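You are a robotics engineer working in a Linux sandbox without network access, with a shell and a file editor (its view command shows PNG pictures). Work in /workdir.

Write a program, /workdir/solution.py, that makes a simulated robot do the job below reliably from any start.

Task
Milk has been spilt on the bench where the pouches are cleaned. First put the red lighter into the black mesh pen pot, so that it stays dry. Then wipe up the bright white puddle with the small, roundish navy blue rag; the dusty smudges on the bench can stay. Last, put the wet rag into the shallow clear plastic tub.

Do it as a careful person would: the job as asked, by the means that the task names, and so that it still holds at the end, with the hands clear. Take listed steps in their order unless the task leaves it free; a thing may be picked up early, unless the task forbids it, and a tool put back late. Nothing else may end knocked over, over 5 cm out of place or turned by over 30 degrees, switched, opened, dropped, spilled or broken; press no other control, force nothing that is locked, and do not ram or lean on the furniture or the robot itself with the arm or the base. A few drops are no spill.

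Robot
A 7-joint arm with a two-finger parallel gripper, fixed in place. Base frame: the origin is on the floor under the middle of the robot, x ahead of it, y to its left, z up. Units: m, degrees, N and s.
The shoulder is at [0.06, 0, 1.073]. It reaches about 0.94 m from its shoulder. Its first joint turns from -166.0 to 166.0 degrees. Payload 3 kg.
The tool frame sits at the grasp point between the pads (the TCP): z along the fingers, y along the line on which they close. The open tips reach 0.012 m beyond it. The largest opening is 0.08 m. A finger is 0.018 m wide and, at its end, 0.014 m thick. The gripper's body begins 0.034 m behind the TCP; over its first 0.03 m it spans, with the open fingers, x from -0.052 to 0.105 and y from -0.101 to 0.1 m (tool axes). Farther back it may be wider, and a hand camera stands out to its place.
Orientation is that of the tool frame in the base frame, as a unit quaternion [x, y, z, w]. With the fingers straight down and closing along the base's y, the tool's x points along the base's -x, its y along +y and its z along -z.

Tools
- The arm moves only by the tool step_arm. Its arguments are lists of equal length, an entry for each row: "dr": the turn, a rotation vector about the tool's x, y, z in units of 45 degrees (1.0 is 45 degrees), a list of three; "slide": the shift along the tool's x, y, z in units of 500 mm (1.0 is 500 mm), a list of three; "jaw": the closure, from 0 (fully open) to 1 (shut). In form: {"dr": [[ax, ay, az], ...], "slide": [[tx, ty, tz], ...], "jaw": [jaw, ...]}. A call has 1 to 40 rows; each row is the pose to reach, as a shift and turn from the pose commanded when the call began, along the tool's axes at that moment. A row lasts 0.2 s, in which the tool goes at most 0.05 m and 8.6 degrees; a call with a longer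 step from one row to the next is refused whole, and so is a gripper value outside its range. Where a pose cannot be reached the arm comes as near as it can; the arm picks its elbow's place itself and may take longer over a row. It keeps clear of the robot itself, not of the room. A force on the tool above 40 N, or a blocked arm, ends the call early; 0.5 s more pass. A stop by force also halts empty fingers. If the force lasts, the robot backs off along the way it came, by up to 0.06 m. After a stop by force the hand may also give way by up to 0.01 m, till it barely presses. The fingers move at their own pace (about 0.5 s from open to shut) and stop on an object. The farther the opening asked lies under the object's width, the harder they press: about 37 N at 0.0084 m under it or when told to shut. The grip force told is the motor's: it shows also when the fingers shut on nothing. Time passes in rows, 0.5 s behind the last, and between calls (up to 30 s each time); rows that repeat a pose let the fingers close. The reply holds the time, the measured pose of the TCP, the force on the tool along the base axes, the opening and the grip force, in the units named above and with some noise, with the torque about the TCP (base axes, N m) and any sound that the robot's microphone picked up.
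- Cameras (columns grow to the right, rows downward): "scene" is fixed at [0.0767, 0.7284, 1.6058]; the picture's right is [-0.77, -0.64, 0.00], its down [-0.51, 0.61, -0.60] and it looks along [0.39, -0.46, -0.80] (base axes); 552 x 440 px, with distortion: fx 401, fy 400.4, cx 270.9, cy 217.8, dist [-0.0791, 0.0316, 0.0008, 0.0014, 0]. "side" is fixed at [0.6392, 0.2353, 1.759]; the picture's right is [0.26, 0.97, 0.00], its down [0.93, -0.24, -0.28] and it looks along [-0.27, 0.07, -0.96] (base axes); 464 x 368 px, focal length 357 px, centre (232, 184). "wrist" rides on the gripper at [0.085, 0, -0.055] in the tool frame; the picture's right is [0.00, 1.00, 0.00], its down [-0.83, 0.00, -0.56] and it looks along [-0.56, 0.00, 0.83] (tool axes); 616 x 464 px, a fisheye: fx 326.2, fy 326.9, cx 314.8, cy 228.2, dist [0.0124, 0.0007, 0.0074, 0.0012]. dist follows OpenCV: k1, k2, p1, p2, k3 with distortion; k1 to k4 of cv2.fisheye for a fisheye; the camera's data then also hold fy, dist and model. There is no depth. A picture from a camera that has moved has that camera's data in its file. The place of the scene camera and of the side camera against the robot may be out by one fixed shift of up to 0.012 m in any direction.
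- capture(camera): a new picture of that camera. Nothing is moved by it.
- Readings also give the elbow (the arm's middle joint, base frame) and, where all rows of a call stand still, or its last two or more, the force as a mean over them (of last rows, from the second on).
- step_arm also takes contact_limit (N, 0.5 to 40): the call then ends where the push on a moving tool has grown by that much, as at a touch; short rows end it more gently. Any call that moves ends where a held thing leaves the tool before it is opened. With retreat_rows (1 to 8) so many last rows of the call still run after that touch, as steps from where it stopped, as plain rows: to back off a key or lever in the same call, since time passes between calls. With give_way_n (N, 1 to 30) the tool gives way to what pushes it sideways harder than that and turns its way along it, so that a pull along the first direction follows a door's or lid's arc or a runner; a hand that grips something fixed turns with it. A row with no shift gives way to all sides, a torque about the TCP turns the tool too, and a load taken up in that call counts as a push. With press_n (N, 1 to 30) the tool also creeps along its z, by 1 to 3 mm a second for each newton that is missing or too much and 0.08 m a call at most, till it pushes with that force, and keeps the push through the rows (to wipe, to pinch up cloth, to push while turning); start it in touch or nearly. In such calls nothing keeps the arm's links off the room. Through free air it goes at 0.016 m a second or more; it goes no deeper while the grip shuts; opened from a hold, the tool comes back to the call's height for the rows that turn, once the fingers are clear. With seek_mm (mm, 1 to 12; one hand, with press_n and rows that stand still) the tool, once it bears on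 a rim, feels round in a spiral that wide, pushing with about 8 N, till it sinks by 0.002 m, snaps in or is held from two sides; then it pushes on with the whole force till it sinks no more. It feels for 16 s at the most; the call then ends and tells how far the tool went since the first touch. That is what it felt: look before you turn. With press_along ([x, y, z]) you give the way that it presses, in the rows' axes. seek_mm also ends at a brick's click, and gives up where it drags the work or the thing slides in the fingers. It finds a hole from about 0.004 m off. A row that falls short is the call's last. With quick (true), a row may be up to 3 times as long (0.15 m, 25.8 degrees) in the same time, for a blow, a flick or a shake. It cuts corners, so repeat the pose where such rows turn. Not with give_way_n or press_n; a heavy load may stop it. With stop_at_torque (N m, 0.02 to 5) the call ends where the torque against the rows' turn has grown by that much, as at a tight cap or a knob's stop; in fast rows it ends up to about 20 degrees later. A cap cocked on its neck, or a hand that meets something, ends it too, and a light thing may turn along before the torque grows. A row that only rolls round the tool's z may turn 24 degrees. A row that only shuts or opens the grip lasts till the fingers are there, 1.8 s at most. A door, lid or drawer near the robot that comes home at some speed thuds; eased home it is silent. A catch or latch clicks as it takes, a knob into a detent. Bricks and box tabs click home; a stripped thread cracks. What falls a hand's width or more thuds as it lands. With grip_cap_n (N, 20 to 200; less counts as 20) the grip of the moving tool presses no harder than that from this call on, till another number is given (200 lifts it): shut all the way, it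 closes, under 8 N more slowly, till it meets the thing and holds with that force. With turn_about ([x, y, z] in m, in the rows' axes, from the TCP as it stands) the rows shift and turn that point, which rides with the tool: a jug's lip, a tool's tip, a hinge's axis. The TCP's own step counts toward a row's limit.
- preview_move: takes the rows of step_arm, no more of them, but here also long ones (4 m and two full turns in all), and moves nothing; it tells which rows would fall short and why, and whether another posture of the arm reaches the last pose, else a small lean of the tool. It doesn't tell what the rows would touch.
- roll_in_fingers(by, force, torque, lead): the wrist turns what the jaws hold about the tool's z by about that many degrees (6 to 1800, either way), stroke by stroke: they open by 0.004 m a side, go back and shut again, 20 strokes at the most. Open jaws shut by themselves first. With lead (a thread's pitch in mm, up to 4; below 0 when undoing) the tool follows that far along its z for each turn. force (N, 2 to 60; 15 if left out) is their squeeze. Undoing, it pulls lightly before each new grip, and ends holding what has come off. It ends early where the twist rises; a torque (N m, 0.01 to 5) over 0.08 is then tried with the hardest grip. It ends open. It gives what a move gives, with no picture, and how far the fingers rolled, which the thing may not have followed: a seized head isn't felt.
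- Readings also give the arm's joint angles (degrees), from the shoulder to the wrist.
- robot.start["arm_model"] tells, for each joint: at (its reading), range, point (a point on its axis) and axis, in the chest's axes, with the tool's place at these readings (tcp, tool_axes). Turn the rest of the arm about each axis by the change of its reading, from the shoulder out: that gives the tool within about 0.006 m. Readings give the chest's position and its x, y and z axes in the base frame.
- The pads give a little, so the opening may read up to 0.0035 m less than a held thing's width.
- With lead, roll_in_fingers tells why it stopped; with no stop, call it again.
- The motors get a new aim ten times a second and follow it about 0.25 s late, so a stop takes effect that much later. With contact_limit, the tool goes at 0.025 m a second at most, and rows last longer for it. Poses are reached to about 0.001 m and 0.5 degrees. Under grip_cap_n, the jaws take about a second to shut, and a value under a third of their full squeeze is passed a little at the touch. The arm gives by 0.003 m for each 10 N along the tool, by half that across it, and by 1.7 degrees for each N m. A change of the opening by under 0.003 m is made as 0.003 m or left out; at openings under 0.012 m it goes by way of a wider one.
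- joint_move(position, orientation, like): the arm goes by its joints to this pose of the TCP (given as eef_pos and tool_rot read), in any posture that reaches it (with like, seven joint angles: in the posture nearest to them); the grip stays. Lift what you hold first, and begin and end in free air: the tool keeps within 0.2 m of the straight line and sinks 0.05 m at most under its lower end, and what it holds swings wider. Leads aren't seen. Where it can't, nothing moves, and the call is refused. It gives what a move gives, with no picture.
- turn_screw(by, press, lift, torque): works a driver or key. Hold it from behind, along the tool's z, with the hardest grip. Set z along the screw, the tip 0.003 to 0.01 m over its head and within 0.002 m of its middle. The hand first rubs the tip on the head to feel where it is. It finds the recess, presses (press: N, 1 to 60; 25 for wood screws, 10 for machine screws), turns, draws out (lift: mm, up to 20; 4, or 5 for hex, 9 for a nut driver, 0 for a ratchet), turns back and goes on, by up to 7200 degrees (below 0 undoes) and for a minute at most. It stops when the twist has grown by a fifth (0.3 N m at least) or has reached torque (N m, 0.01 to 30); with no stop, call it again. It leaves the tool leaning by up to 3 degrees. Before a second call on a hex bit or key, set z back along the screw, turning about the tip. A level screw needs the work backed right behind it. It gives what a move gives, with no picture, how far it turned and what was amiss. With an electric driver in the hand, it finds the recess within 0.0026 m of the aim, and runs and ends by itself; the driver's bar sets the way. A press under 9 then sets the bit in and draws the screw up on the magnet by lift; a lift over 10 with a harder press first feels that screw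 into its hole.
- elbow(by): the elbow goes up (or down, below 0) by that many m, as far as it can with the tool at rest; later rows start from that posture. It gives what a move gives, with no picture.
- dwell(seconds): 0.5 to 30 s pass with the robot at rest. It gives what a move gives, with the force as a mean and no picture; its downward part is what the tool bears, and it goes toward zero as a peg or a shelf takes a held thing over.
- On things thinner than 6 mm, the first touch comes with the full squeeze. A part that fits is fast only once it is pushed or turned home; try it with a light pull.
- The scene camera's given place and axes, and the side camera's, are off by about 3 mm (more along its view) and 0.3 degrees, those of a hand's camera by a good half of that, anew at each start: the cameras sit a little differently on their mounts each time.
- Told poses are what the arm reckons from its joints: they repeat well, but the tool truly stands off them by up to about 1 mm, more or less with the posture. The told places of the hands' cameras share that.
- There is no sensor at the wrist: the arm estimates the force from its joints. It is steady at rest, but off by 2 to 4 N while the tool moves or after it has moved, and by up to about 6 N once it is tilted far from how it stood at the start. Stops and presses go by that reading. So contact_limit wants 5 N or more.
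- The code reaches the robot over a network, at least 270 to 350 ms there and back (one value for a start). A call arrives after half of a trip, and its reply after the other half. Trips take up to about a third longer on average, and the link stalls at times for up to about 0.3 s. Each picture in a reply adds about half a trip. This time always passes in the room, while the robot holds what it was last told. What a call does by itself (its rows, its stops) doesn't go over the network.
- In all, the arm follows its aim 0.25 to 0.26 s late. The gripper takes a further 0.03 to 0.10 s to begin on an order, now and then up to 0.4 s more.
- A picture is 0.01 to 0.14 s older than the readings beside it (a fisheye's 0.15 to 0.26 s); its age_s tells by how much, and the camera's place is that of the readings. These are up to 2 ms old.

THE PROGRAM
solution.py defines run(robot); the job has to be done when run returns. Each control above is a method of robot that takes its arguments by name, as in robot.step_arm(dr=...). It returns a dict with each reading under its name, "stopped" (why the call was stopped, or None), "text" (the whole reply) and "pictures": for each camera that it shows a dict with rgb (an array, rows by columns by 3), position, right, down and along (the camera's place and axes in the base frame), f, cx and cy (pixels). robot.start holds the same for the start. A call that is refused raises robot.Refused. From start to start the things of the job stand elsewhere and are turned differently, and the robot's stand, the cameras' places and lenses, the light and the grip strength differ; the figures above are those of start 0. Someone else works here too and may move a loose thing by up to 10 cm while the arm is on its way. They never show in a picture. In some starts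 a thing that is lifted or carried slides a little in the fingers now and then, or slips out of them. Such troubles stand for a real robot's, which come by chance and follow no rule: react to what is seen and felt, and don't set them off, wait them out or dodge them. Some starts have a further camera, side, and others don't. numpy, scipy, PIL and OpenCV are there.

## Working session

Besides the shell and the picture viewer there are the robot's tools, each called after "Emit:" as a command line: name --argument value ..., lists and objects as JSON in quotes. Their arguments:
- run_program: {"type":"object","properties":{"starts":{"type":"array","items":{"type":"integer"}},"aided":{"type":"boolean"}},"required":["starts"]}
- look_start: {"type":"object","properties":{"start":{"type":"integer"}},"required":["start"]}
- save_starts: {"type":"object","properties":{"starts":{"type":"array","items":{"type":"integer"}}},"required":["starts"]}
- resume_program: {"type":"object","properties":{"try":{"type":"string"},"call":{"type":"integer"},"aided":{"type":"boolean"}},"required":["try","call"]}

Start 0 reads:
clock: 0.0
eef_pos: [0.478, 0.0835, 1.1629]
tool_rot: [-0.001, 1.0, 0.0, 0.0]
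contact_force: [0.0, 0.0, 0.0]
torque: [0.0, 0.0, 0.0]
grip_width: 0.08
finger_force: 0.0
joint angles: [10.0, -24.1, 1.1, 129.9, 0.4, 74.2, 10.8]
elbow: [0.007, -0.0081, 1.395]
chest position: [-0.0, -0.0001, 1.0728]
chest axes: [[1.0, 0.0, 0.0], [0.0, 1.0, 0.0], [0.0, 0.0, 1.0]]
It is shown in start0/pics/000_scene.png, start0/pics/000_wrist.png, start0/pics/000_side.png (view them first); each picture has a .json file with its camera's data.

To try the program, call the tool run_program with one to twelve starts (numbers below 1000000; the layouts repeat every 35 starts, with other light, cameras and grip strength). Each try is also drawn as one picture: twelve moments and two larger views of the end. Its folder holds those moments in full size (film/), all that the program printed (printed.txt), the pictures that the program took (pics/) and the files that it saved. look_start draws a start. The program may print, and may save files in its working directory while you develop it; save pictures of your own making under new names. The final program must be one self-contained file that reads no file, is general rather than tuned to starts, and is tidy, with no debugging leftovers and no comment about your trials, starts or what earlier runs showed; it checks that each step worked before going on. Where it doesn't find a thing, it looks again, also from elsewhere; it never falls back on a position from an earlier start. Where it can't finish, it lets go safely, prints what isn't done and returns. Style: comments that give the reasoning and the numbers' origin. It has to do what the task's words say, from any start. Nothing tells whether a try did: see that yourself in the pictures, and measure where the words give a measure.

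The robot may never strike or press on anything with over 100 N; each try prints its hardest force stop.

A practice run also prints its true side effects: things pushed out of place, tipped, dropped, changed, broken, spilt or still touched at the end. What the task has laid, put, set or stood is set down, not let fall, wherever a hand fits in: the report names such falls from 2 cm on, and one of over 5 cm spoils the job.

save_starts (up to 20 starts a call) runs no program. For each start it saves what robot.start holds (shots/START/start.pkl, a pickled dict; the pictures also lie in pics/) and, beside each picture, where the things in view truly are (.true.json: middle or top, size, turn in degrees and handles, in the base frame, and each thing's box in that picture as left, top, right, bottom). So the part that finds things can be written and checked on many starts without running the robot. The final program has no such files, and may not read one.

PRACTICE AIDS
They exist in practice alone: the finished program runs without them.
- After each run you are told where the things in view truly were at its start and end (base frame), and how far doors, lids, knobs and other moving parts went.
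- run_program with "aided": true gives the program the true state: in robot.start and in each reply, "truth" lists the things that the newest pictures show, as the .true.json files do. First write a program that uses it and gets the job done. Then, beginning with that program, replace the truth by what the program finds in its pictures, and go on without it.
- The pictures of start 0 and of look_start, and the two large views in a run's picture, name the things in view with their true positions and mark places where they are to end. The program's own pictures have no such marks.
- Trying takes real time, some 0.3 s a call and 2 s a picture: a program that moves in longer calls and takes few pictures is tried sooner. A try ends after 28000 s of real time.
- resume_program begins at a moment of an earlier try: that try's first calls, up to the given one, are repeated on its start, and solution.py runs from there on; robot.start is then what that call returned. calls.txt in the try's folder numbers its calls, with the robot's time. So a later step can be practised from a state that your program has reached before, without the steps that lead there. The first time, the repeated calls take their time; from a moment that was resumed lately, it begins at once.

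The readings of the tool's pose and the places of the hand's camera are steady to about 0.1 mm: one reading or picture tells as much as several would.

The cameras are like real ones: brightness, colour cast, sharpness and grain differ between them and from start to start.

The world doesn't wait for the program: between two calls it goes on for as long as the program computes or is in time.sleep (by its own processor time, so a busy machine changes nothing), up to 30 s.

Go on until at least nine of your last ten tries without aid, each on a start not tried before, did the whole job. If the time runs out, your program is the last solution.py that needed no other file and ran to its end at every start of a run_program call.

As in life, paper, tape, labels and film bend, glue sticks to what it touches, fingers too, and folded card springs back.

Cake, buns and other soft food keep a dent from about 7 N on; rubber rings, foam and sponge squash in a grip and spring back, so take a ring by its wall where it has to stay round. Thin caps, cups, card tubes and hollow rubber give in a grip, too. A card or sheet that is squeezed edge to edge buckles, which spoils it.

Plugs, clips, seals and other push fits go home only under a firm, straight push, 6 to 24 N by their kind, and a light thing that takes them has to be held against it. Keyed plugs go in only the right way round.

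```bash
cd /workdir; ls -laR . | head -50; for f in start0/pics/*.json; do echo $f; cat $f; echo; done; nproc; free -g; python3 -c "import cv2,scipy,numpy;print(cv2.__version__,scipy.__version__,numpy.__version__)"
```

```text
.:
total 16
drwxr-xr-x  4 agent agent 4096 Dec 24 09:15 .
drwxr-xr-x 22 root  root  4096 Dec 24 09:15 ..
drwxr-xr-x  2 agent agent 4096 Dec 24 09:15 pics
drwxr-xr-x  3 agent agent 4096 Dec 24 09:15 start0

./pics:
total 8
drwxr-xr-x 2 agent agent 4096 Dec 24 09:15 .
drwxr-xr-x 4 agent agent 4096 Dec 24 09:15 ..

./start0:
total 12
drwxr-xr-x 3 agent agent 4096 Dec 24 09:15 .
drwxr-xr-x 4 agent agent 4096 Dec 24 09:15 ..
drwxr-xr-x 2 agent agent 4096 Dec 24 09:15 pics

./start0/pics:
total 1032
drwxr-xr-x 2 agent agent   4096 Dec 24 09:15 .
drwxr-xr-x 3 agent agent   4096 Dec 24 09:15 ..
-rw-r--r-- 1 agent agent    277 Jan  1  1970 000_scene.json
-rw-r--r-- 1 agent agent 382804 Jan  1  1970 000_scene.png
-rw-r--r-- 1 agent agent    194 Jan  1  1970 000_side.json
-rw-r--r-- 1 agent agent 280446 Jan  1  1970 000_side.png
-rw-r--r-- 1 agent agent    271 Jan  1  1970 000_wrist.json
-rw-r--r-- 1 agent agent 367402 Jan  1  1970 000_wrist.png
start0/pics/000_scene.json
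{"position": [0.0767, 0.7284, 1.6058], "right": [-0.7671, -0.6415, 0.0], "down": [-0.5114, 0.6115, -0.6038], "along": [0.3874, -0.4632, -0.7971], "f": 401.0, "cx": 270.9, "cy": 217.8, "fy": 400.4, "dist": [-0.0791, 0.0316, 0.0008, 0.0014, 0], "model": "radial", "age_s": 0.039}
start0/pics/000_side.json
{"position": [0.6392, 0.2353, 1.759], "right": [0.255, 0.9669, 0.0], "down": [0.928, -0.2447, -0.2811], "along": [-0.2718, 0.0717, -0.9597], "f": 356.9, "cx": 232.0, "cy": 184.0, "age_s": 0.041}
start0/pics/000_wrist.json
{"position": [0.3931, 0.0824, 1.219], "right": [-0.0011, 1.0, -0.0011], "down": [0.8264, 0.0015, 0.5632], "along": [0.5632, -0.0003, -0.8264], "f": 326.2, "cx": 314.8, "cy": 228.2, "fy": 326.9, "dist": [0.0124, 0.0007, 0.0074, 0.0012], "model": "fisheye", "age_s": 0.218}
2
               total        used        free      shared  buff/cache   available
Mem:               3           0           3           0           0           3
Swap:              0           0           0
4.12.0 1.16.1 2.3.5
```

View /workdir/start0/pics/000_scene.png

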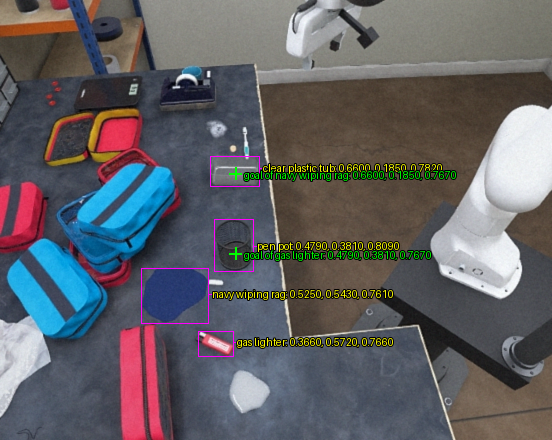

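View /workdir/start0/pics/000_wrist.png

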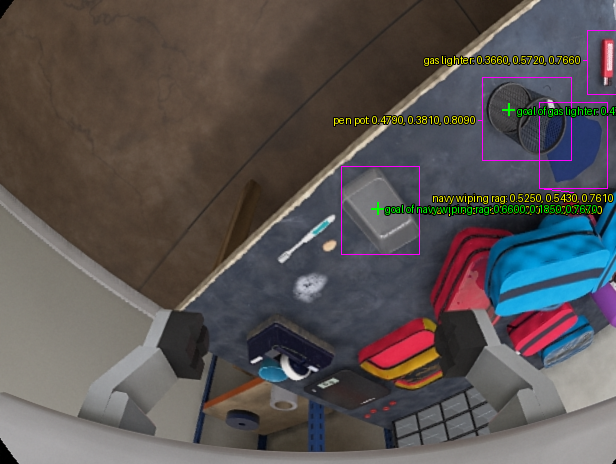

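View /workdir/start0/pics/000_side.png

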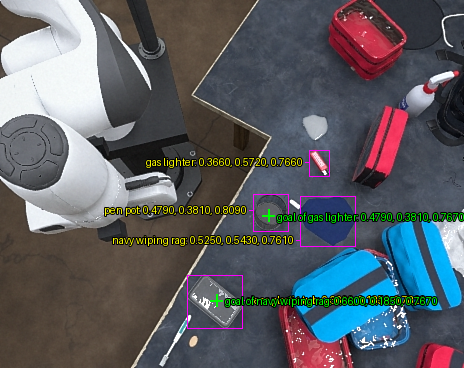

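Emit:
save_starts --starts '[0,1,2,3,4,5,6,7,8,9,10,11,12,13,14,15,16,17,18,19]'

```text
shots/0: start.pkl, pics/000_scene.true.json, pics/000_wrist.true.json, pics/000_side.true.json
shots/1: start.pkl, pics/000_scene.true.json, pics/000_wrist.true.json, pics/000_side.true.json
shots/2: start.pkl, pics/000_scene.true.json, pics/000_wrist.true.json, pics/000_side.true.json
shots/3: start.pkl, pics/000_scene.true.json, pics/000_wrist.true.json, pics/000_side.true.json
shots/4: start.pkl, pics/000_scene.true.json, pics/000_wrist.true.json, pics/000_side.true.json
shots/5: start.pkl, pics/000_scene.true.json, pics/000_wrist.true.json, pics/000_side.true.json
shots/6: start.pkl, pics/000_scene.true.json, pics/000_wrist.true.json, pics/000_side.true.json
shots/7: start.pkl, pics/000_scene.true.json, pics/000_wrist.true.json, pics/000_side.true.json
shots/8: start.pkl, pics/000_scene.true.json, pics/000_wrist.true.json, pics/000_side.true.json
shots/9: start.pkl, pics/000_scene.true.json, pics/000_wrist.true.json, pics/000_side.true.json
shots/10: start.pkl, pics/000_scene.true.json, pics/000_wrist.true.json, pics/000_side.true.json
shots/11: start.pkl, pics/000_scene.true.json, pics/000_wrist.true.json, pics/000_side.true.json
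shots/12: start.pkl, pics/000_scene.true.json, pics/000_wrist.true.json, pics/000_side.true.json
shots/13: start.pkl, pics/000_scene.true.json, pics/000_wrist.true.json, pics/000_side.true.json
shots/14: start.pkl, pics/000_scene.true.json, pics/000_wrist.true.json, pics/000_side.true.json
shots/15: start.pkl, pics/000_scene.true.json, pics/000_wrist.true.json, pics/000_side.true.json
shots/16: start.pkl, pics/000_scene.true.json, pics/000_wrist.true.json, pics/000_side.true.json
shots/17: start.pkl, pics/000_scene.true.json, pics/000_wrist.true.json, pics/000_side.true.json
shots/18: start.pkl, pics/000_scene.true.json, pics/000_wrist.true.json, pics/000_side.true.json
shots/19: start.pkl, pics/000_scene.true.json, pics/000_wrist.true.json, pics/000_side.true.json
```

```bash
cd /workdir; ls -R shots/0; cat shots/0/pics/000_scene.true.json; echo; cat shots/0/pics/000_side.true.json; echo; python3 -c "
import pickle,numpy as np
np.set_printoptions(precision=4,suppress=True)
s=pickle.load(open('shots/0/start.pkl','rb'))
for k,v in s.items():
    if k!='pictures': print(k,v)
for k,v in s['pictures'].items():
    print(k,{a:(b if a!='rgb' else b.shape) for a,b in v.items()})
for i in range(20):
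    s=pickle.load(open(f'shots/{i}/start.pkl','rb'))
    print(i,s['eef_pos'],s['tool_rot'],s['chest position'] if 'chest position' in s else None,[ (k,v['position'],v['rgb'].shape[:2]) for k,v in s['pictures'].items()])
"
```

```text
shots/0:
pics
start.pkl

shots/0/pics:
000_scene.json
000_scene.png
000_scene.true.json
000_side.json
000_side.png
000_side.true.json
000_wrist.json
000_wrist.png
000_wrist.true.json
{"time_s": 0.0, "things": [{"name": "gas lighter", "centre": [0.366, 0.572, 0.766], "size": [0.081, 0.023, 0.012], "yaw": -165.0, "tilt": 0, "foot_top_z": [0.76, 0.772], "box": [198, 331, 233, 356]}, {"name": "pen pot", "centre": [0.479, 0.381, 0.809], "size": [0.08, 0.08, 0.098], "yaw": 44.0, "tilt": 0, "foot_top_z": [0.76, 0.858], "box": [214, 219, 253, 271]}, {"name": "navy wiping rag", "centre": [0.525, 0.543, 0.761], "corners": [[0.524, 0.618, 0.761], [0.462, 0.526, 0.761], [0.504, 0.468, 0.761], [0.603, 0.532, 0.761]], "top_z": 0.761, "own_corners": [[0.46, 0.506, 0.761], [0.504, 0.468, 0.761], [0.603, 0.532, 0.761], [0.524, 0.618, 0.761]], "lies_open": 1.0, "box": [141, 268, 208, 323]}, {"name": "clear plastic tub", "centre": [0.66, 0.185, 0.782], "size": [0.13, 0.075, 0.045], "yaw": -142.0, "tilt": 0, "foot_top_z": [0.76, 0.805], "box": [210, 156, 259, 186]}]}
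{"time_s": 0.0, "things": [{"name": "gas lighter", "centre": [0.366, 0.572, 0.766], "size": [0.081, 0.023, 0.012], "yaw": -165.0, "tilt": 0, "foot_top_z": [0.76, 0.772], "box": [309, 150, 329, 176]}, {"name": "pen pot", "centre": [0.479, 0.381, 0.809], "size": [0.08, 0.08, 0.098], "yaw": 44.0, "tilt": 0, "foot_top_z": [0.76, 0.858], "box": [253, 194, 288, 231]}, {"name": "navy wiping rag", "centre": [0.525, 0.543, 0.761], "corners": [[0.524, 0.618, 0.761], [0.462, 0.526, 0.761], [0.504, 0.468, 0.761], [0.603, 0.532, 0.761]], "top_z": 0.761, "own_corners": [[0.46, 0.506, 0.761], [0.504, 0.468, 0.761], [0.603, 0.532, 0.761], [0.524, 0.618, 0.761]], "lies_open": 1.0, "box": [300, 196, 355, 246]}, {"name": "clear plastic tub", "centre": [0.66, 0.185, 0.782], "size": [0.13, 0.075, 0.045], "yaw": -142.0, "tilt": 0, "foot_top_z": [0.76, 0.805], "box": [187, 275, 242, 328]}]}
stopped None
text clock: 0.0
eef_pos: [0.478, 0.0835, 1.1629]
tool_rot: [-0.001, 1.0, 0.0, 0.0]
contact_force: [0.0, 0.0, 0.0]
torque: [0.0, 0.0, 0.0]
grip_width: 0.08
finger_force: 0.0
joint angles: [10.0, -24.1, 1.1, 129.9, 0.4, 74.2, 10.8]
elbow: [0.007, -0.0081, 1.395]
chest position: [-0.0, -0.0001, 1.0728]
chest axes: [[1.0, 0.0, 0.0], [0.0, 1.0, 0.0], [0.0, 0.0, 1.0]]
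clock 0.0
eef_pos [0.478, 0.0835, 1.1629]
tool_rot [-0.001, 1.0, 0.0, 0.0]
contact_force [0.0, 0.0, 0.0]
torque [0.0, 0.0, 0.0]
grip_width 0.08
finger_force 0.0
joint angles [10.0, -24.1, 1.1, 129.9, 0.4, 74.2, 10.8]
elbow [0.007, -0.0081, 1.395]
chest position [-0.0, -0.0001, 1.0728]
chest axes [[1.0, 0.0, 0.0], [0.0, 1.0, 0.0], [0.0, 0.0, 1.0]]
arm_model {'at': [9.99, -24.13, 1.12, 129.93, 0.44, 74.22, 10.82], 'range': [[-164.0, 164.0], [-99.0, 99.0], [-164.0, 164.0], [6.0, 174.0], [-164.0, 164.0], [-33.0, 179.0], [-209.0, 119.0]], 'point': [[0.06, 0.0, 0.0], [0.06, 0.0, 0.0], [-0.0672, -0.0224, 0.2884], [0.0067, -0.0078, 0.3221], [0.3914, 0.067, 0.2969], [0.3914, 0.067, 0.2969], [0.4778, 0.0835, 0.1898]], 'axis': [[0.0, 0.0, 1.0], [-0.1736, 0.9848, 0.0], [-0.4025, -0.0709, 0.9126], [-0.1912, 0.9815, -0.008], [0.9448, 0.1818, -0.2724], [-0.1891, 0.982, -0.0006], [-0.0004, -0.0007, -1.0]], 'slides': [False, False, False, False, False, False, False], 'tcp': [0.4777, 0.0835, 0.0898], 'tool_axes': [[-1.0, -0.0014, 0.0004], [-0.0014, 1.0, -0.0007], [-0.0004, -0.0007, -1.0]]}
scene {'position': array([0.0767, 0.7284, 1.6058]), 'right': array([-0.7671, -0.6415,  0.    ]), 'down': array([-0.5114,  0.6115, -0.6038]), 'along': array([ 0.3874, -0.4632, -0.7971]), 'f': 401.0, 'cx': 270.9, 'cy': 217.8, 'fy': 400.4, 'dist': array([-0.0791,  0.0316,  0.0008,  0.0014,  0.    ]), 'model': 'radial', 'age_s': 0.039, 'rgb': (440, 552, 3)}
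wrist {'position': array([0.3931, 0.0824, 1.219 ]), 'right': array([-0.0011,  1.    , -0.0011]), 'down': array([0.8264, 0.0015, 0.5632]), 'along': array([ 0.5632, -0.0003, -0.8264]), 'f': 326.2, 'cx': 314.8, 'cy': 228.2, 'fy': 326.9, 'dist': array([0.0124, 0.0007, 0.0074, 0.0012]), 'model': 'fisheye', 'age_s': 0.218, 'rgb': (464, 616, 3)}
side {'position': array([0.6392, 0.2353, 1.759 ]), 'right': array([0.255 , 0.9669, 0.    ]), 'down': array([ 0.928 , -0.2447, -0.2811]), 'along': array([-0.2718,  0.0717, -0.9597]), 'f': 356.9, 'cx': 232.0, 'cy': 184.0, 'age_s': 0.041, 'rgb': (368, 464, 3)}
0 [0.478, 0.0835, 1.1629] [-0.001, 1.0, 0.0, 0.0] [-0.0, -0.0001, 1.0728] [('scene', array([0.0767, 0.7284, 1.6058]), (440, 552)), ('wrist', array([0.3931, 0.0824, 1.219 ]), (464, 616)), ('side', array([0.6392, 0.2353, 1.759 ]), (368, 464))]
1 [0.2771, 0.4808, 1.1447] [-0.001, 1.0, 0.0, 0.0] [0.0001, -0.0001, 1.0729] [('scene', array([0.8256, 0.0761, 1.6299]), (440, 552)), ('wrist', array([0.1912, 0.4811, 1.2008]), (464, 616)), ('side', array([0.6723, 0.5575, 2.1079]), (368, 464))]
2 [0.035, 0.4533, 1.0994] [0.0, 1.0, 0.0, -0.001] [0.0, 0.0, 1.073] [('scene', array([ 0.7371, -0.1758,  1.5714]), (440, 552)), ('wrist', array([-0.0507,  0.454 ,  1.1554]), (464, 616)), ('side', array([0.2122, 0.3632, 1.8168]), (368, 464))]
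3 [0.4011, 0.0872, 1.0692] [0.0, 1.0, 0.0, 0.0] [0.0002, 0.0001, 1.0731] [('scene', array([1.0415, 0.1569, 1.5843]), (440, 552)), ('wrist', array([0.316 , 0.0865, 1.1249]), (464, 616)), ('side', array([0.3822, 0.4404, 1.8051]), (368, 464))]
4 [0.1805, 0.4337, 1.1753] [-0.001, 1.0, 0.0, 0.0] [-0.0002, 0.0001, 1.0729] [('scene', array([0.844 , 0.8665, 1.5631]), (440, 552)), ('wrist', array([0.0957, 0.434 , 1.2309]), (464, 616)), ('side', array([0.7051, 0.3096, 1.7376]), (368, 464))]
5 [0.3882, 0.1329, 1.0781] [-0.001, 1.0, 0.0, 0.0] [-0.0, -0.0, 1.073] [('scene', array([0.7242, 0.7773, 1.6026]), (440, 552)), ('wrist', array([0.3032, 0.1338, 1.1339]), (464, 616)), ('side', array([0.3854, 0.4601, 2.1414]), (368, 464))]
6 [0.2324, 0.4658, 1.0877] [0.0, 1.0, 0.0, 0.0] [-0.0001, 0.0001, 1.073] [('scene', array([ 0.7827, -0.1553,  1.4686]), (440, 552)), ('wrist', array([0.147 , 0.4656, 1.1433]), (464, 616)), ('side', array([0.5163, 0.613 , 1.7451]), (368, 464))]
7 [0.0936, 0.3852, 1.106] [0.0, 1.0, 0.0, 0.0] [-0.0001, 0.0, 1.0731] [('scene', array([1.1966, 0.5358, 1.4237]), (440, 552)), ('wrist', array([0.008 , 0.3859, 1.1621]), (464, 616)), ('side', array([0.5052, 0.6451, 1.7808]), (368, 464))]
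8 [0.3436, 0.2752, 1.1504] [-0.001, 1.0, 0.0, 0.001] [-0.0001, -0.0001, 1.0729] [('scene', array([ 0.5397, -0.3226,  1.487 ]), (440, 552)), ('wrist', array([0.2595, 0.2749, 1.206 ]), (464, 616)), ('side', array([0.6454, 0.4893, 1.8085]), (368, 464))]
9 [0.0133, 0.4047, 1.111] [0.0, 1.0, 0.0, 0.0] [0.0001, 0.0, 1.0729] [('scene', array([ 0.9061, -0.0636,  1.4233]), (440, 552)), ('wrist', array([-0.0709,  0.4046,  1.1667]), (464, 616)), ('side', array([0.1379, 0.5751, 1.7491]), (368, 464))]
10 [0.4464, 0.2777, 1.1489] [0.002, 1.0, 0.001, 0.002] [0.0001, 0.0, 1.073] [('scene', array([-0.0594,  0.5122,  1.5972]), (440, 552)), ('wrist', array([0.362 , 0.278 , 1.2043]), (464, 616)), ('side', array([0.614 , 0.3871, 1.7838]), (368, 464))]
11 [0.0466, 0.3762, 1.0993] [0.001, 1.0, -0.001, 0.001] [-0.0002, 0.0, 1.0731] [('scene', array([0.5667, 0.8917, 1.5916]), (440, 552)), ('wrist', array([-0.0381,  0.3771,  1.1551]), (464, 616)), ('side', array([0.4501, 0.0437, 1.7249]), (368, 464))]
12 [0.149, 0.5275, 1.1386] [-0.001, 1.0, 0.0, 0.0] [-0.0001, 0.0001, 1.073] [('scene', array([ 0.6632, -0.1695,  1.5326]), (440, 552)), ('wrist', array([0.0648, 0.5265, 1.1946]), (464, 616)), ('side', array([0.5834, 0.6238, 1.7717]), (368, 464))]
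13 [0.4341, 0.1743, 1.1591] [-0.002, 1.0, -0.001, -0.002] [-0.0001, 0.0002, 1.073] [('scene', array([1.1567, 0.1873, 1.5327]), (440, 552)), ('wrist', array([0.35  , 0.1738, 1.2153]), (464, 616)), ('side', array([0.4035, 0.3905, 1.8736]), (368, 464))]
14 [0.0715, 0.3912, 1.1714] [-0.002, 1.0, 0.0, 0.001] [-0.0, 0.0001, 1.0729] [('scene', array([ 0.9416, -0.0587,  1.4422]), (440, 552)), ('wrist', array([-0.0145,  0.3909,  1.2274]), (464, 616)), ('side', array([0.3617, 0.0785, 1.7523]), (368, 464))]
15 [0.4053, 0.2684, 1.1189] [0.0, 1.0, 0.0, 0.0] [-0.0001, -0.0001, 1.0729] [('scene', array([0.8996, 1.0162, 1.3745]), (440, 552)), ('wrist', array([0.3197, 0.2682, 1.1746]), (464, 616)), ('side', array([0.3116, 0.6179, 1.7785]), (368, 464))]
16 [0.3276, 0.4544, 1.0762] [-0.001, 1.0, 0.0, 0.0] [-0.0, 0.0001, 1.0729] [('scene', array([0.9006, 0.2486, 1.6294]), (440, 552)), ('wrist', array([0.2417, 0.4545, 1.1321]), (464, 616)), ('side', array([0.321 , 0.3744, 2.1324]), (368, 464))]
17 [0.2957, 0.4055, 1.167] [0.0, 1.0, -0.001, 0.0] [0.0001, 0.0, 1.0731] [('scene', array([1.0191, 0.1077, 1.424 ]), (440, 552)), ('wrist', array([0.2099, 0.4052, 1.2229]), (464, 616)), ('side', array([0.3833, 0.4752, 1.7625]), (368, 464))]
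18 [0.1508, 0.4461, 1.1655] [0.0, 1.0, 0.0, 0.0] [-0.0, -0.0, 1.0729] [('scene', array([0.8714, 0.9136, 1.4403]), (440, 552)), ('wrist', array([0.0665, 0.4466, 1.2213]), (464, 616)), ('side', array([0.521 , 0.3024, 1.8036]), (368, 464))]
19 [0.0178, 0.4235, 1.0734] [0.0, 1.0, 0.001, -0.001] [-0.0, 0.0, 1.073] [('scene', array([1.216 , 0.2488, 1.7738]), (440, 552)), ('wrist', array([-0.0675,  0.4223,  1.1296]), (464, 616)), ('side', array([0.4563, 0.3799, 1.803 ]), (368, 464))]
```

```bash
cd /workdir; mkdir -p dev; cat > dev/mont.py <<'E'
import sys,pickle,numpy as np,cv2
def mont(ims,cols,labels=None):
    h=max(i.shape[0] for i in ims);w=max(i.shape[1] for i in ims)
    rows=(len(ims)+cols-1)//cols
    out=np.zeros((rows*h,cols*w,3),np.uint8)
    for k,i in enumerate(ims):
        i=np.ascontiguousarray(i if i.ndim==3 else np.dstack([i]*3)).copy()
        if labels: cv2.putText(i,str(labels[k]),(3,16),0,0.55,(255,255,0),2)
        out[k//cols*h:k//cols*h+i.shape[0],k%cols*w:k%cols*w+i.shape[1]]=i
    return out
def save(p,rgb): cv2.imwrite(p,rgb[...,::-1])
if __name__=='__main__':
    cam=sys.argv[1]; ids=[int(a) for a in sys.argv[3:]]
    ims=[pickle.load(open(f'shots/{i}/start.pkl','rb'))['pictures'][cam]['rgb'] for i in ids]
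    save(sys.argv[2],mont(ims,3,ids))
E
python3 dev/mont.py scene dev/a.png 0 1 2 3 4 5 6 7 8;python3 dev/mont.py scene dev/b.png 9 10 11 12 13 14 15 16 17; python3 dev/mont.py side dev/c.png 0 1 2 3 4 5 6 7 8 9 10 11
python3 -c "
import json
for i in range(20):
    T={}
    for c in ['scene','side','wrist']:
        for t in json.load(open(f'shots/{i}/pics/000_{c}.true.json'))['things']:
            T.setdefault(t['name'],(t,[]))[1].append(c[:2])
    print(i)
    for n,(t,c) in T.items(): print('   ',n,t['centre'],t.get('size'),t.get('yaw'),t.get('foot_top_z'),c)
"
```

```text
0
    gas lighter [0.366, 0.572, 0.766] [0.081, 0.023, 0.012] -165.0 [0.76, 0.772] ['sc', 'si', 'wr']
    pen pot [0.479, 0.381, 0.809] [0.08, 0.08, 0.098] 44.0 [0.76, 0.858] ['sc', 'si', 'wr']
    navy wiping rag [0.525, 0.543, 0.761] None None None ['sc', 'si', 'wr']
    clear plastic tub [0.66, 0.185, 0.782] [0.13, 0.075, 0.045] -142.0 [0.76, 0.805] ['sc', 'si', 'wr']
1
    gas lighter [0.198, 0.526, 0.766] [0.081, 0.023, 0.012] -22.0 [0.76, 0.772] ['sc', 'si', 'wr']
    pen pot [0.376, 0.417, 0.809] [0.08, 0.08, 0.098] -162.0 [0.76, 0.858] ['sc', 'si', 'wr']
    navy wiping rag [0.524, 0.543, 0.761] None None None ['sc', 'si', 'wr']
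    clear plastic tub [0.633, 0.292, 0.782] [0.13, 0.075, 0.045] -91.0 [0.76, 0.805] ['sc', 'si', 'wr']
    lighter key [0.162, 0.534, 0.766] None None None ['sc', 'si', 'wr']
    black-lined red pouch [0.379, 0.723, 0.828] None None None ['sc', 'si', 'wr']
    tailor's chalk [0.464, 0.465, 0.763] [0.034, 0.012, 0.006] 35.0 [0.76, 0.766] ['sc', 'si', 'wr']
2
    gas lighter [0.382, 0.593, 0.766] [0.081, 0.023, 0.012] -74.0 [0.76, 0.772] ['sc', 'si', 'wr']
    pen pot [0.481, 0.453, 0.809] [0.08, 0.08, 0.098] 149.0 [0.76, 0.858] ['sc', 'si', 'wr']
    navy wiping rag [0.595, 0.614, 0.761] None None None ['sc', 'si', 'wr']
    clear plastic tub [0.725, 0.306, 0.782] [0.13, 0.075, 0.045] -70.0 [0.76, 0.805] ['sc', 'si', 'wr']
3
    gas lighter [0.472, 0.525, 0.766] [0.081, 0.023, 0.012] 35.0 [0.76, 0.772] ['sc', 'si', 'wr']
    pen pot [0.596, 0.398, 0.809] [0.08, 0.08, 0.098] -150.0 [0.76, 0.858] ['sc', 'si', 'wr']
    navy wiping rag [0.631, 0.578, 0.761] None None None ['sc', 'si', 'wr']
    clear plastic tub [0.747, 0.25, 0.782] [0.13, 0.075, 0.045] 111.0 [0.76, 0.805] ['sc', 'si', 'wr']
4
    gas lighter [0.432, 0.654, 0.766] [0.081, 0.023, 0.012] 79.0 [0.76, 0.772] ['sc', 'si', 'wr']
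    pen pot [0.524, 0.469, 0.809] [0.08, 0.08, 0.098] 136.0 [0.76, 0.858] ['sc', 'si', 'wr']
    navy wiping rag [0.56, 0.649, 0.761] None None None ['sc', 'si', 'wr']
    clear plastic tub [0.68, 0.338, 0.782] [0.13, 0.075, 0.045] -110.0 [0.76, 0.805] ['sc', 'si', 'wr']
5
    gas lighter [0.312, 0.661, 0.766] [0.081, 0.023, 0.012] 162.0 [0.76, 0.772] ['sc', 'si', 'wr']
    pen pot [0.397, 0.402, 0.809] [0.08, 0.08, 0.098] 46.0 [0.76, 0.858] ['sc', 'si', 'wr']
    navy wiping rag [0.489, 0.578, 0.761] None None None ['sc', 'si', 'wr']
    clear plastic tub [0.607, 0.276, 0.782] [0.13, 0.075, 0.045] 101.0 [0.76, 0.805] ['sc', 'si', 'wr']
    small toothbrush for seams [0.692, 0.1, 0.764] [0.138, 0.012, 0.009] -45.0 [0.76, 0.769] ['sc', 'si', 'wr']
    wooden toggle [0.707, 0.142, 0.762] [0.028, 0.019, 0.004] -45.0 [0.76, 0.764] ['sc', 'si', 'wr']
6
    gas lighter [0.445, 0.537, 0.766] [0.081, 0.023, 0.012] 162.0 [0.76, 0.772] ['sc', 'si', 'wr']
    pen pot [0.503, 0.39, 0.809] [0.08, 0.08, 0.098] 53.0 [0.76, 0.858] ['sc', 'si', 'wr']
    navy wiping rag [0.631, 0.578, 0.761] None None None ['sc', 'si', 'wr']
    clear plastic tub [0.698, 0.306, 0.782] [0.13, 0.075, 0.045] 26.0 [0.76, 0.805] ['sc', 'si', 'wr']
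    lighter key [0.481, 0.531, 0.766] None None None ['sc', 'si', 'wr']
7
    gas lighter [0.506, 0.568, 0.766] [0.081, 0.023, 0.012] -16.0 [0.76, 0.772] ['sc', 'si', 'wr']
    pen pot [0.689, 0.305, 0.809] [0.08, 0.08, 0.098] 138.0 [0.76, 0.858] ['sc', 'si', 'wr']
    navy wiping rag [0.631, 0.578, 0.761] None None None ['sc', 'si', 'wr']
    clear plastic tub [0.762, 0.207, 0.782] [0.13, 0.075, 0.045] 46.0 [0.76, 0.805] ['sc', 'si', 'wr']
8
    gas lighter [0.357, 0.576, 0.766] [0.081, 0.023, 0.012] -126.0 [0.76, 0.772] ['sc', 'si', 'wr']
    pen pot [0.588, 0.242, 0.809] [0.08, 0.08, 0.098] -67.0 [0.76, 0.858] ['sc', 'si', 'wr']
    navy wiping rag [0.56, 0.579, 0.761] None None None ['sc', 'si', 'wr']
    clear plastic tub [0.752, 0.282, 0.782] [0.13, 0.075, 0.045] 48.0 [0.76, 0.805] ['sc', 'si', 'wr']
9
    gas lighter [0.478, 0.543, 0.766] [0.081, 0.023, 0.012] -167.0 [0.76, 0.772] ['sc', 'si', 'wr']
    pen pot [0.429, 0.4, 0.809] [0.08, 0.08, 0.098] -134.0 [0.76, 0.858] ['sc', 'si', 'wr']
    navy wiping rag [0.595, 0.543, 0.761] None None None ['sc', 'si', 'wr']
    clear plastic tub [0.637, 0.38, 0.782] [0.13, 0.075, 0.045] -56.0 [0.76, 0.805] ['sc', 'si', 'wr']
10
    gas lighter [0.363, 0.517, 0.766] [0.081, 0.023, 0.012] 49.0 [0.76, 0.772] ['sc', 'si', 'wr']
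    pen pot [0.537, 0.399, 0.809] [0.08, 0.08, 0.098] -162.0 [0.76, 0.858] ['sc', 'si', 'wr']
    navy wiping rag [0.631, 0.578, 0.761] None None None ['sc', 'si', 'wr']
    clear plastic tub [0.714, 0.376, 0.782] [0.13, 0.075, 0.045] 18.0 [0.76, 0.805] ['sc', 'si', 'wr']
    lighter key [0.344, 0.486, 0.766] None None None ['sc', 'si', 'wr']
11
    gas lighter [0.449, 0.609, 0.766] [0.081, 0.023, 0.012] 7.0 [0.76, 0.772] ['sc', 'si', 'wr']
    pen pot [0.454, 0.451, 0.809] [0.08, 0.08, 0.098] -122.0 [0.76, 0.858] ['sc', 'si', 'wr']
    navy wiping rag [0.595, 0.543, 0.761] None None None ['sc', 'si', 'wr']
    clear plastic tub [0.615, 0.316, 0.782] [0.13, 0.075, 0.045] 5.0 [0.76, 0.805] ['sc', 'si', 'wr']
12
    gas lighter [0.407, 0.595, 0.766] [0.081, 0.023, 0.012] -180.0 [0.76, 0.772] ['sc', 'si', 'wr']
    pen pot [0.55, 0.447, 0.809] [0.08, 0.08, 0.098] 112.0 [0.76, 0.858] ['sc', 'si', 'wr']
    navy wiping rag [0.595, 0.614, 0.761] None None None ['sc', 'si', 'wr']
    clear plastic tub [0.697, 0.254, 0.782] [0.13, 0.075, 0.045] 59.0 [0.76, 0.805] ['sc', 'si', 'wr']
13
    gas lighter [0.278, 0.588, 0.766] [0.081, 0.023, 0.012] 42.0 [0.76, 0.772] ['sc', 'si', 'wr']
    pen pot [0.576, 0.377, 0.809] [0.08, 0.08, 0.098] 123.0 [0.76, 0.858] ['sc', 'si', 'wr']
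    navy wiping rag [0.525, 0.614, 0.761] None None None ['sc', 'si', 'wr']
    clear plastic tub [0.797, 0.24, 0.782] [0.13, 0.075, 0.045] -53.0 [0.76, 0.805] ['sc', 'si', 'wr']
14
    gas lighter [0.337, 0.489, 0.766] [0.081, 0.023, 0.012] -161.0 [0.76, 0.772] ['sc', 'si', 'wr']
    pen pot [0.429, 0.338, 0.809] [0.08, 0.08, 0.098] 122.0 [0.76, 0.858] ['sc', 'si', 'wr']
    navy wiping rag [0.56, 0.508, 0.761] None None None ['sc', 'si', 'wr']
    clear plastic tub [0.639, 0.317, 0.782] [0.13, 0.075, 0.045] -5.0 [0.76, 0.805] ['sc', 'si', 'wr']
15
    gas lighter [0.475, 0.632, 0.766] [0.081, 0.023, 0.012] -128.0 [0.76, 0.772] ['sc', 'si', 'wr']
    pen pot [0.562, 0.329, 0.809] [0.08, 0.08, 0.098] -136.0 [0.76, 0.858] ['sc', 'si', 'wr']
    navy wiping rag [0.595, 0.614, 0.761] None None None ['sc', 'si', 'wr']
    clear plastic tub [0.735, 0.321, 0.782] [0.13, 0.075, 0.045] -82.0 [0.76, 0.805] ['sc', 'si', 'wr']
16
    gas lighter [0.397, 0.651, 0.766] [0.081, 0.023, 0.012] 53.0 [0.76, 0.772] ['sc', 'si', 'wr']
    pen pot [0.509, 0.403, 0.809] [0.08, 0.08, 0.098] -16.0 [0.76, 0.858] ['sc', 'si', 'wr']
    navy wiping rag [0.56, 0.578, 0.761] None None None ['sc', 'si', 'wr']
    clear plastic tub [0.699, 0.368, 0.782] [0.13, 0.075, 0.045] 136.0 [0.76, 0.805] ['sc', 'si', 'wr']
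    lighter key [0.38, 0.619, 0.766] None None None ['sc', 'si', 'wr']
    tailor's chalk [0.5, 0.5, 0.763] [0.034, 0.012, 0.006] 35.0 [0.76, 0.766] ['sc', 'si', 'wr']
    black-lined red pouch [0.415, 0.759, 0.828] None None None ['sc', 'si', 'wr']
17
    gas lighter [0.39, 0.497, 0.766] [0.081, 0.023, 0.012] -172.0 [0.76, 0.772] ['sc', 'si', 'wr']
    pen pot [0.461, 0.333, 0.809] [0.08, 0.08, 0.098] -129.0 [0.76, 0.858] ['sc', 'si', 'wr']
    navy wiping rag [0.56, 0.508, 0.761] None None None ['sc', 'si', 'wr']
    clear plastic tub [0.645, 0.322, 0.782] [0.13, 0.075, 0.045] -44.0 [0.76, 0.805] ['sc', 'si', 'wr']
    lighter key [0.425, 0.508, 0.766] None None None ['sc', 'si', 'wr']
18
    gas lighter [0.386, 0.516, 0.766] [0.081, 0.023, 0.012] 137.0 [0.76, 0.772] ['sc', 'si', 'wr']
    pen pot [0.449, 0.398, 0.809] [0.08, 0.08, 0.098] 142.0 [0.76, 0.858] ['sc', 'si', 'wr']
    navy wiping rag [0.595, 0.543, 0.761] None None None ['sc', 'si', 'wr']
    clear plastic tub [0.713, 0.322, 0.782] [0.13, 0.075, 0.045] 106.0 [0.76, 0.805] ['sc', 'si', 'wr']
19
    gas lighter [0.314, 0.594, 0.766] [0.081, 0.023, 0.012] 175.0 [0.76, 0.772] ['sc', 'si', 'wr']
    pen pot [0.529, 0.46, 0.809] [0.08, 0.08, 0.098] 138.0 [0.76, 0.858] ['sc', 'si', 'wr']
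    navy wiping rag [0.56, 0.649, 0.761] None None None ['sc', 'si', 'wr']
    clear plastic tub [0.655, 0.543, 0.782] [0.13, 0.075, 0.045] 46.0 [0.76, 0.805] ['sc', 'si', 'wr']
```

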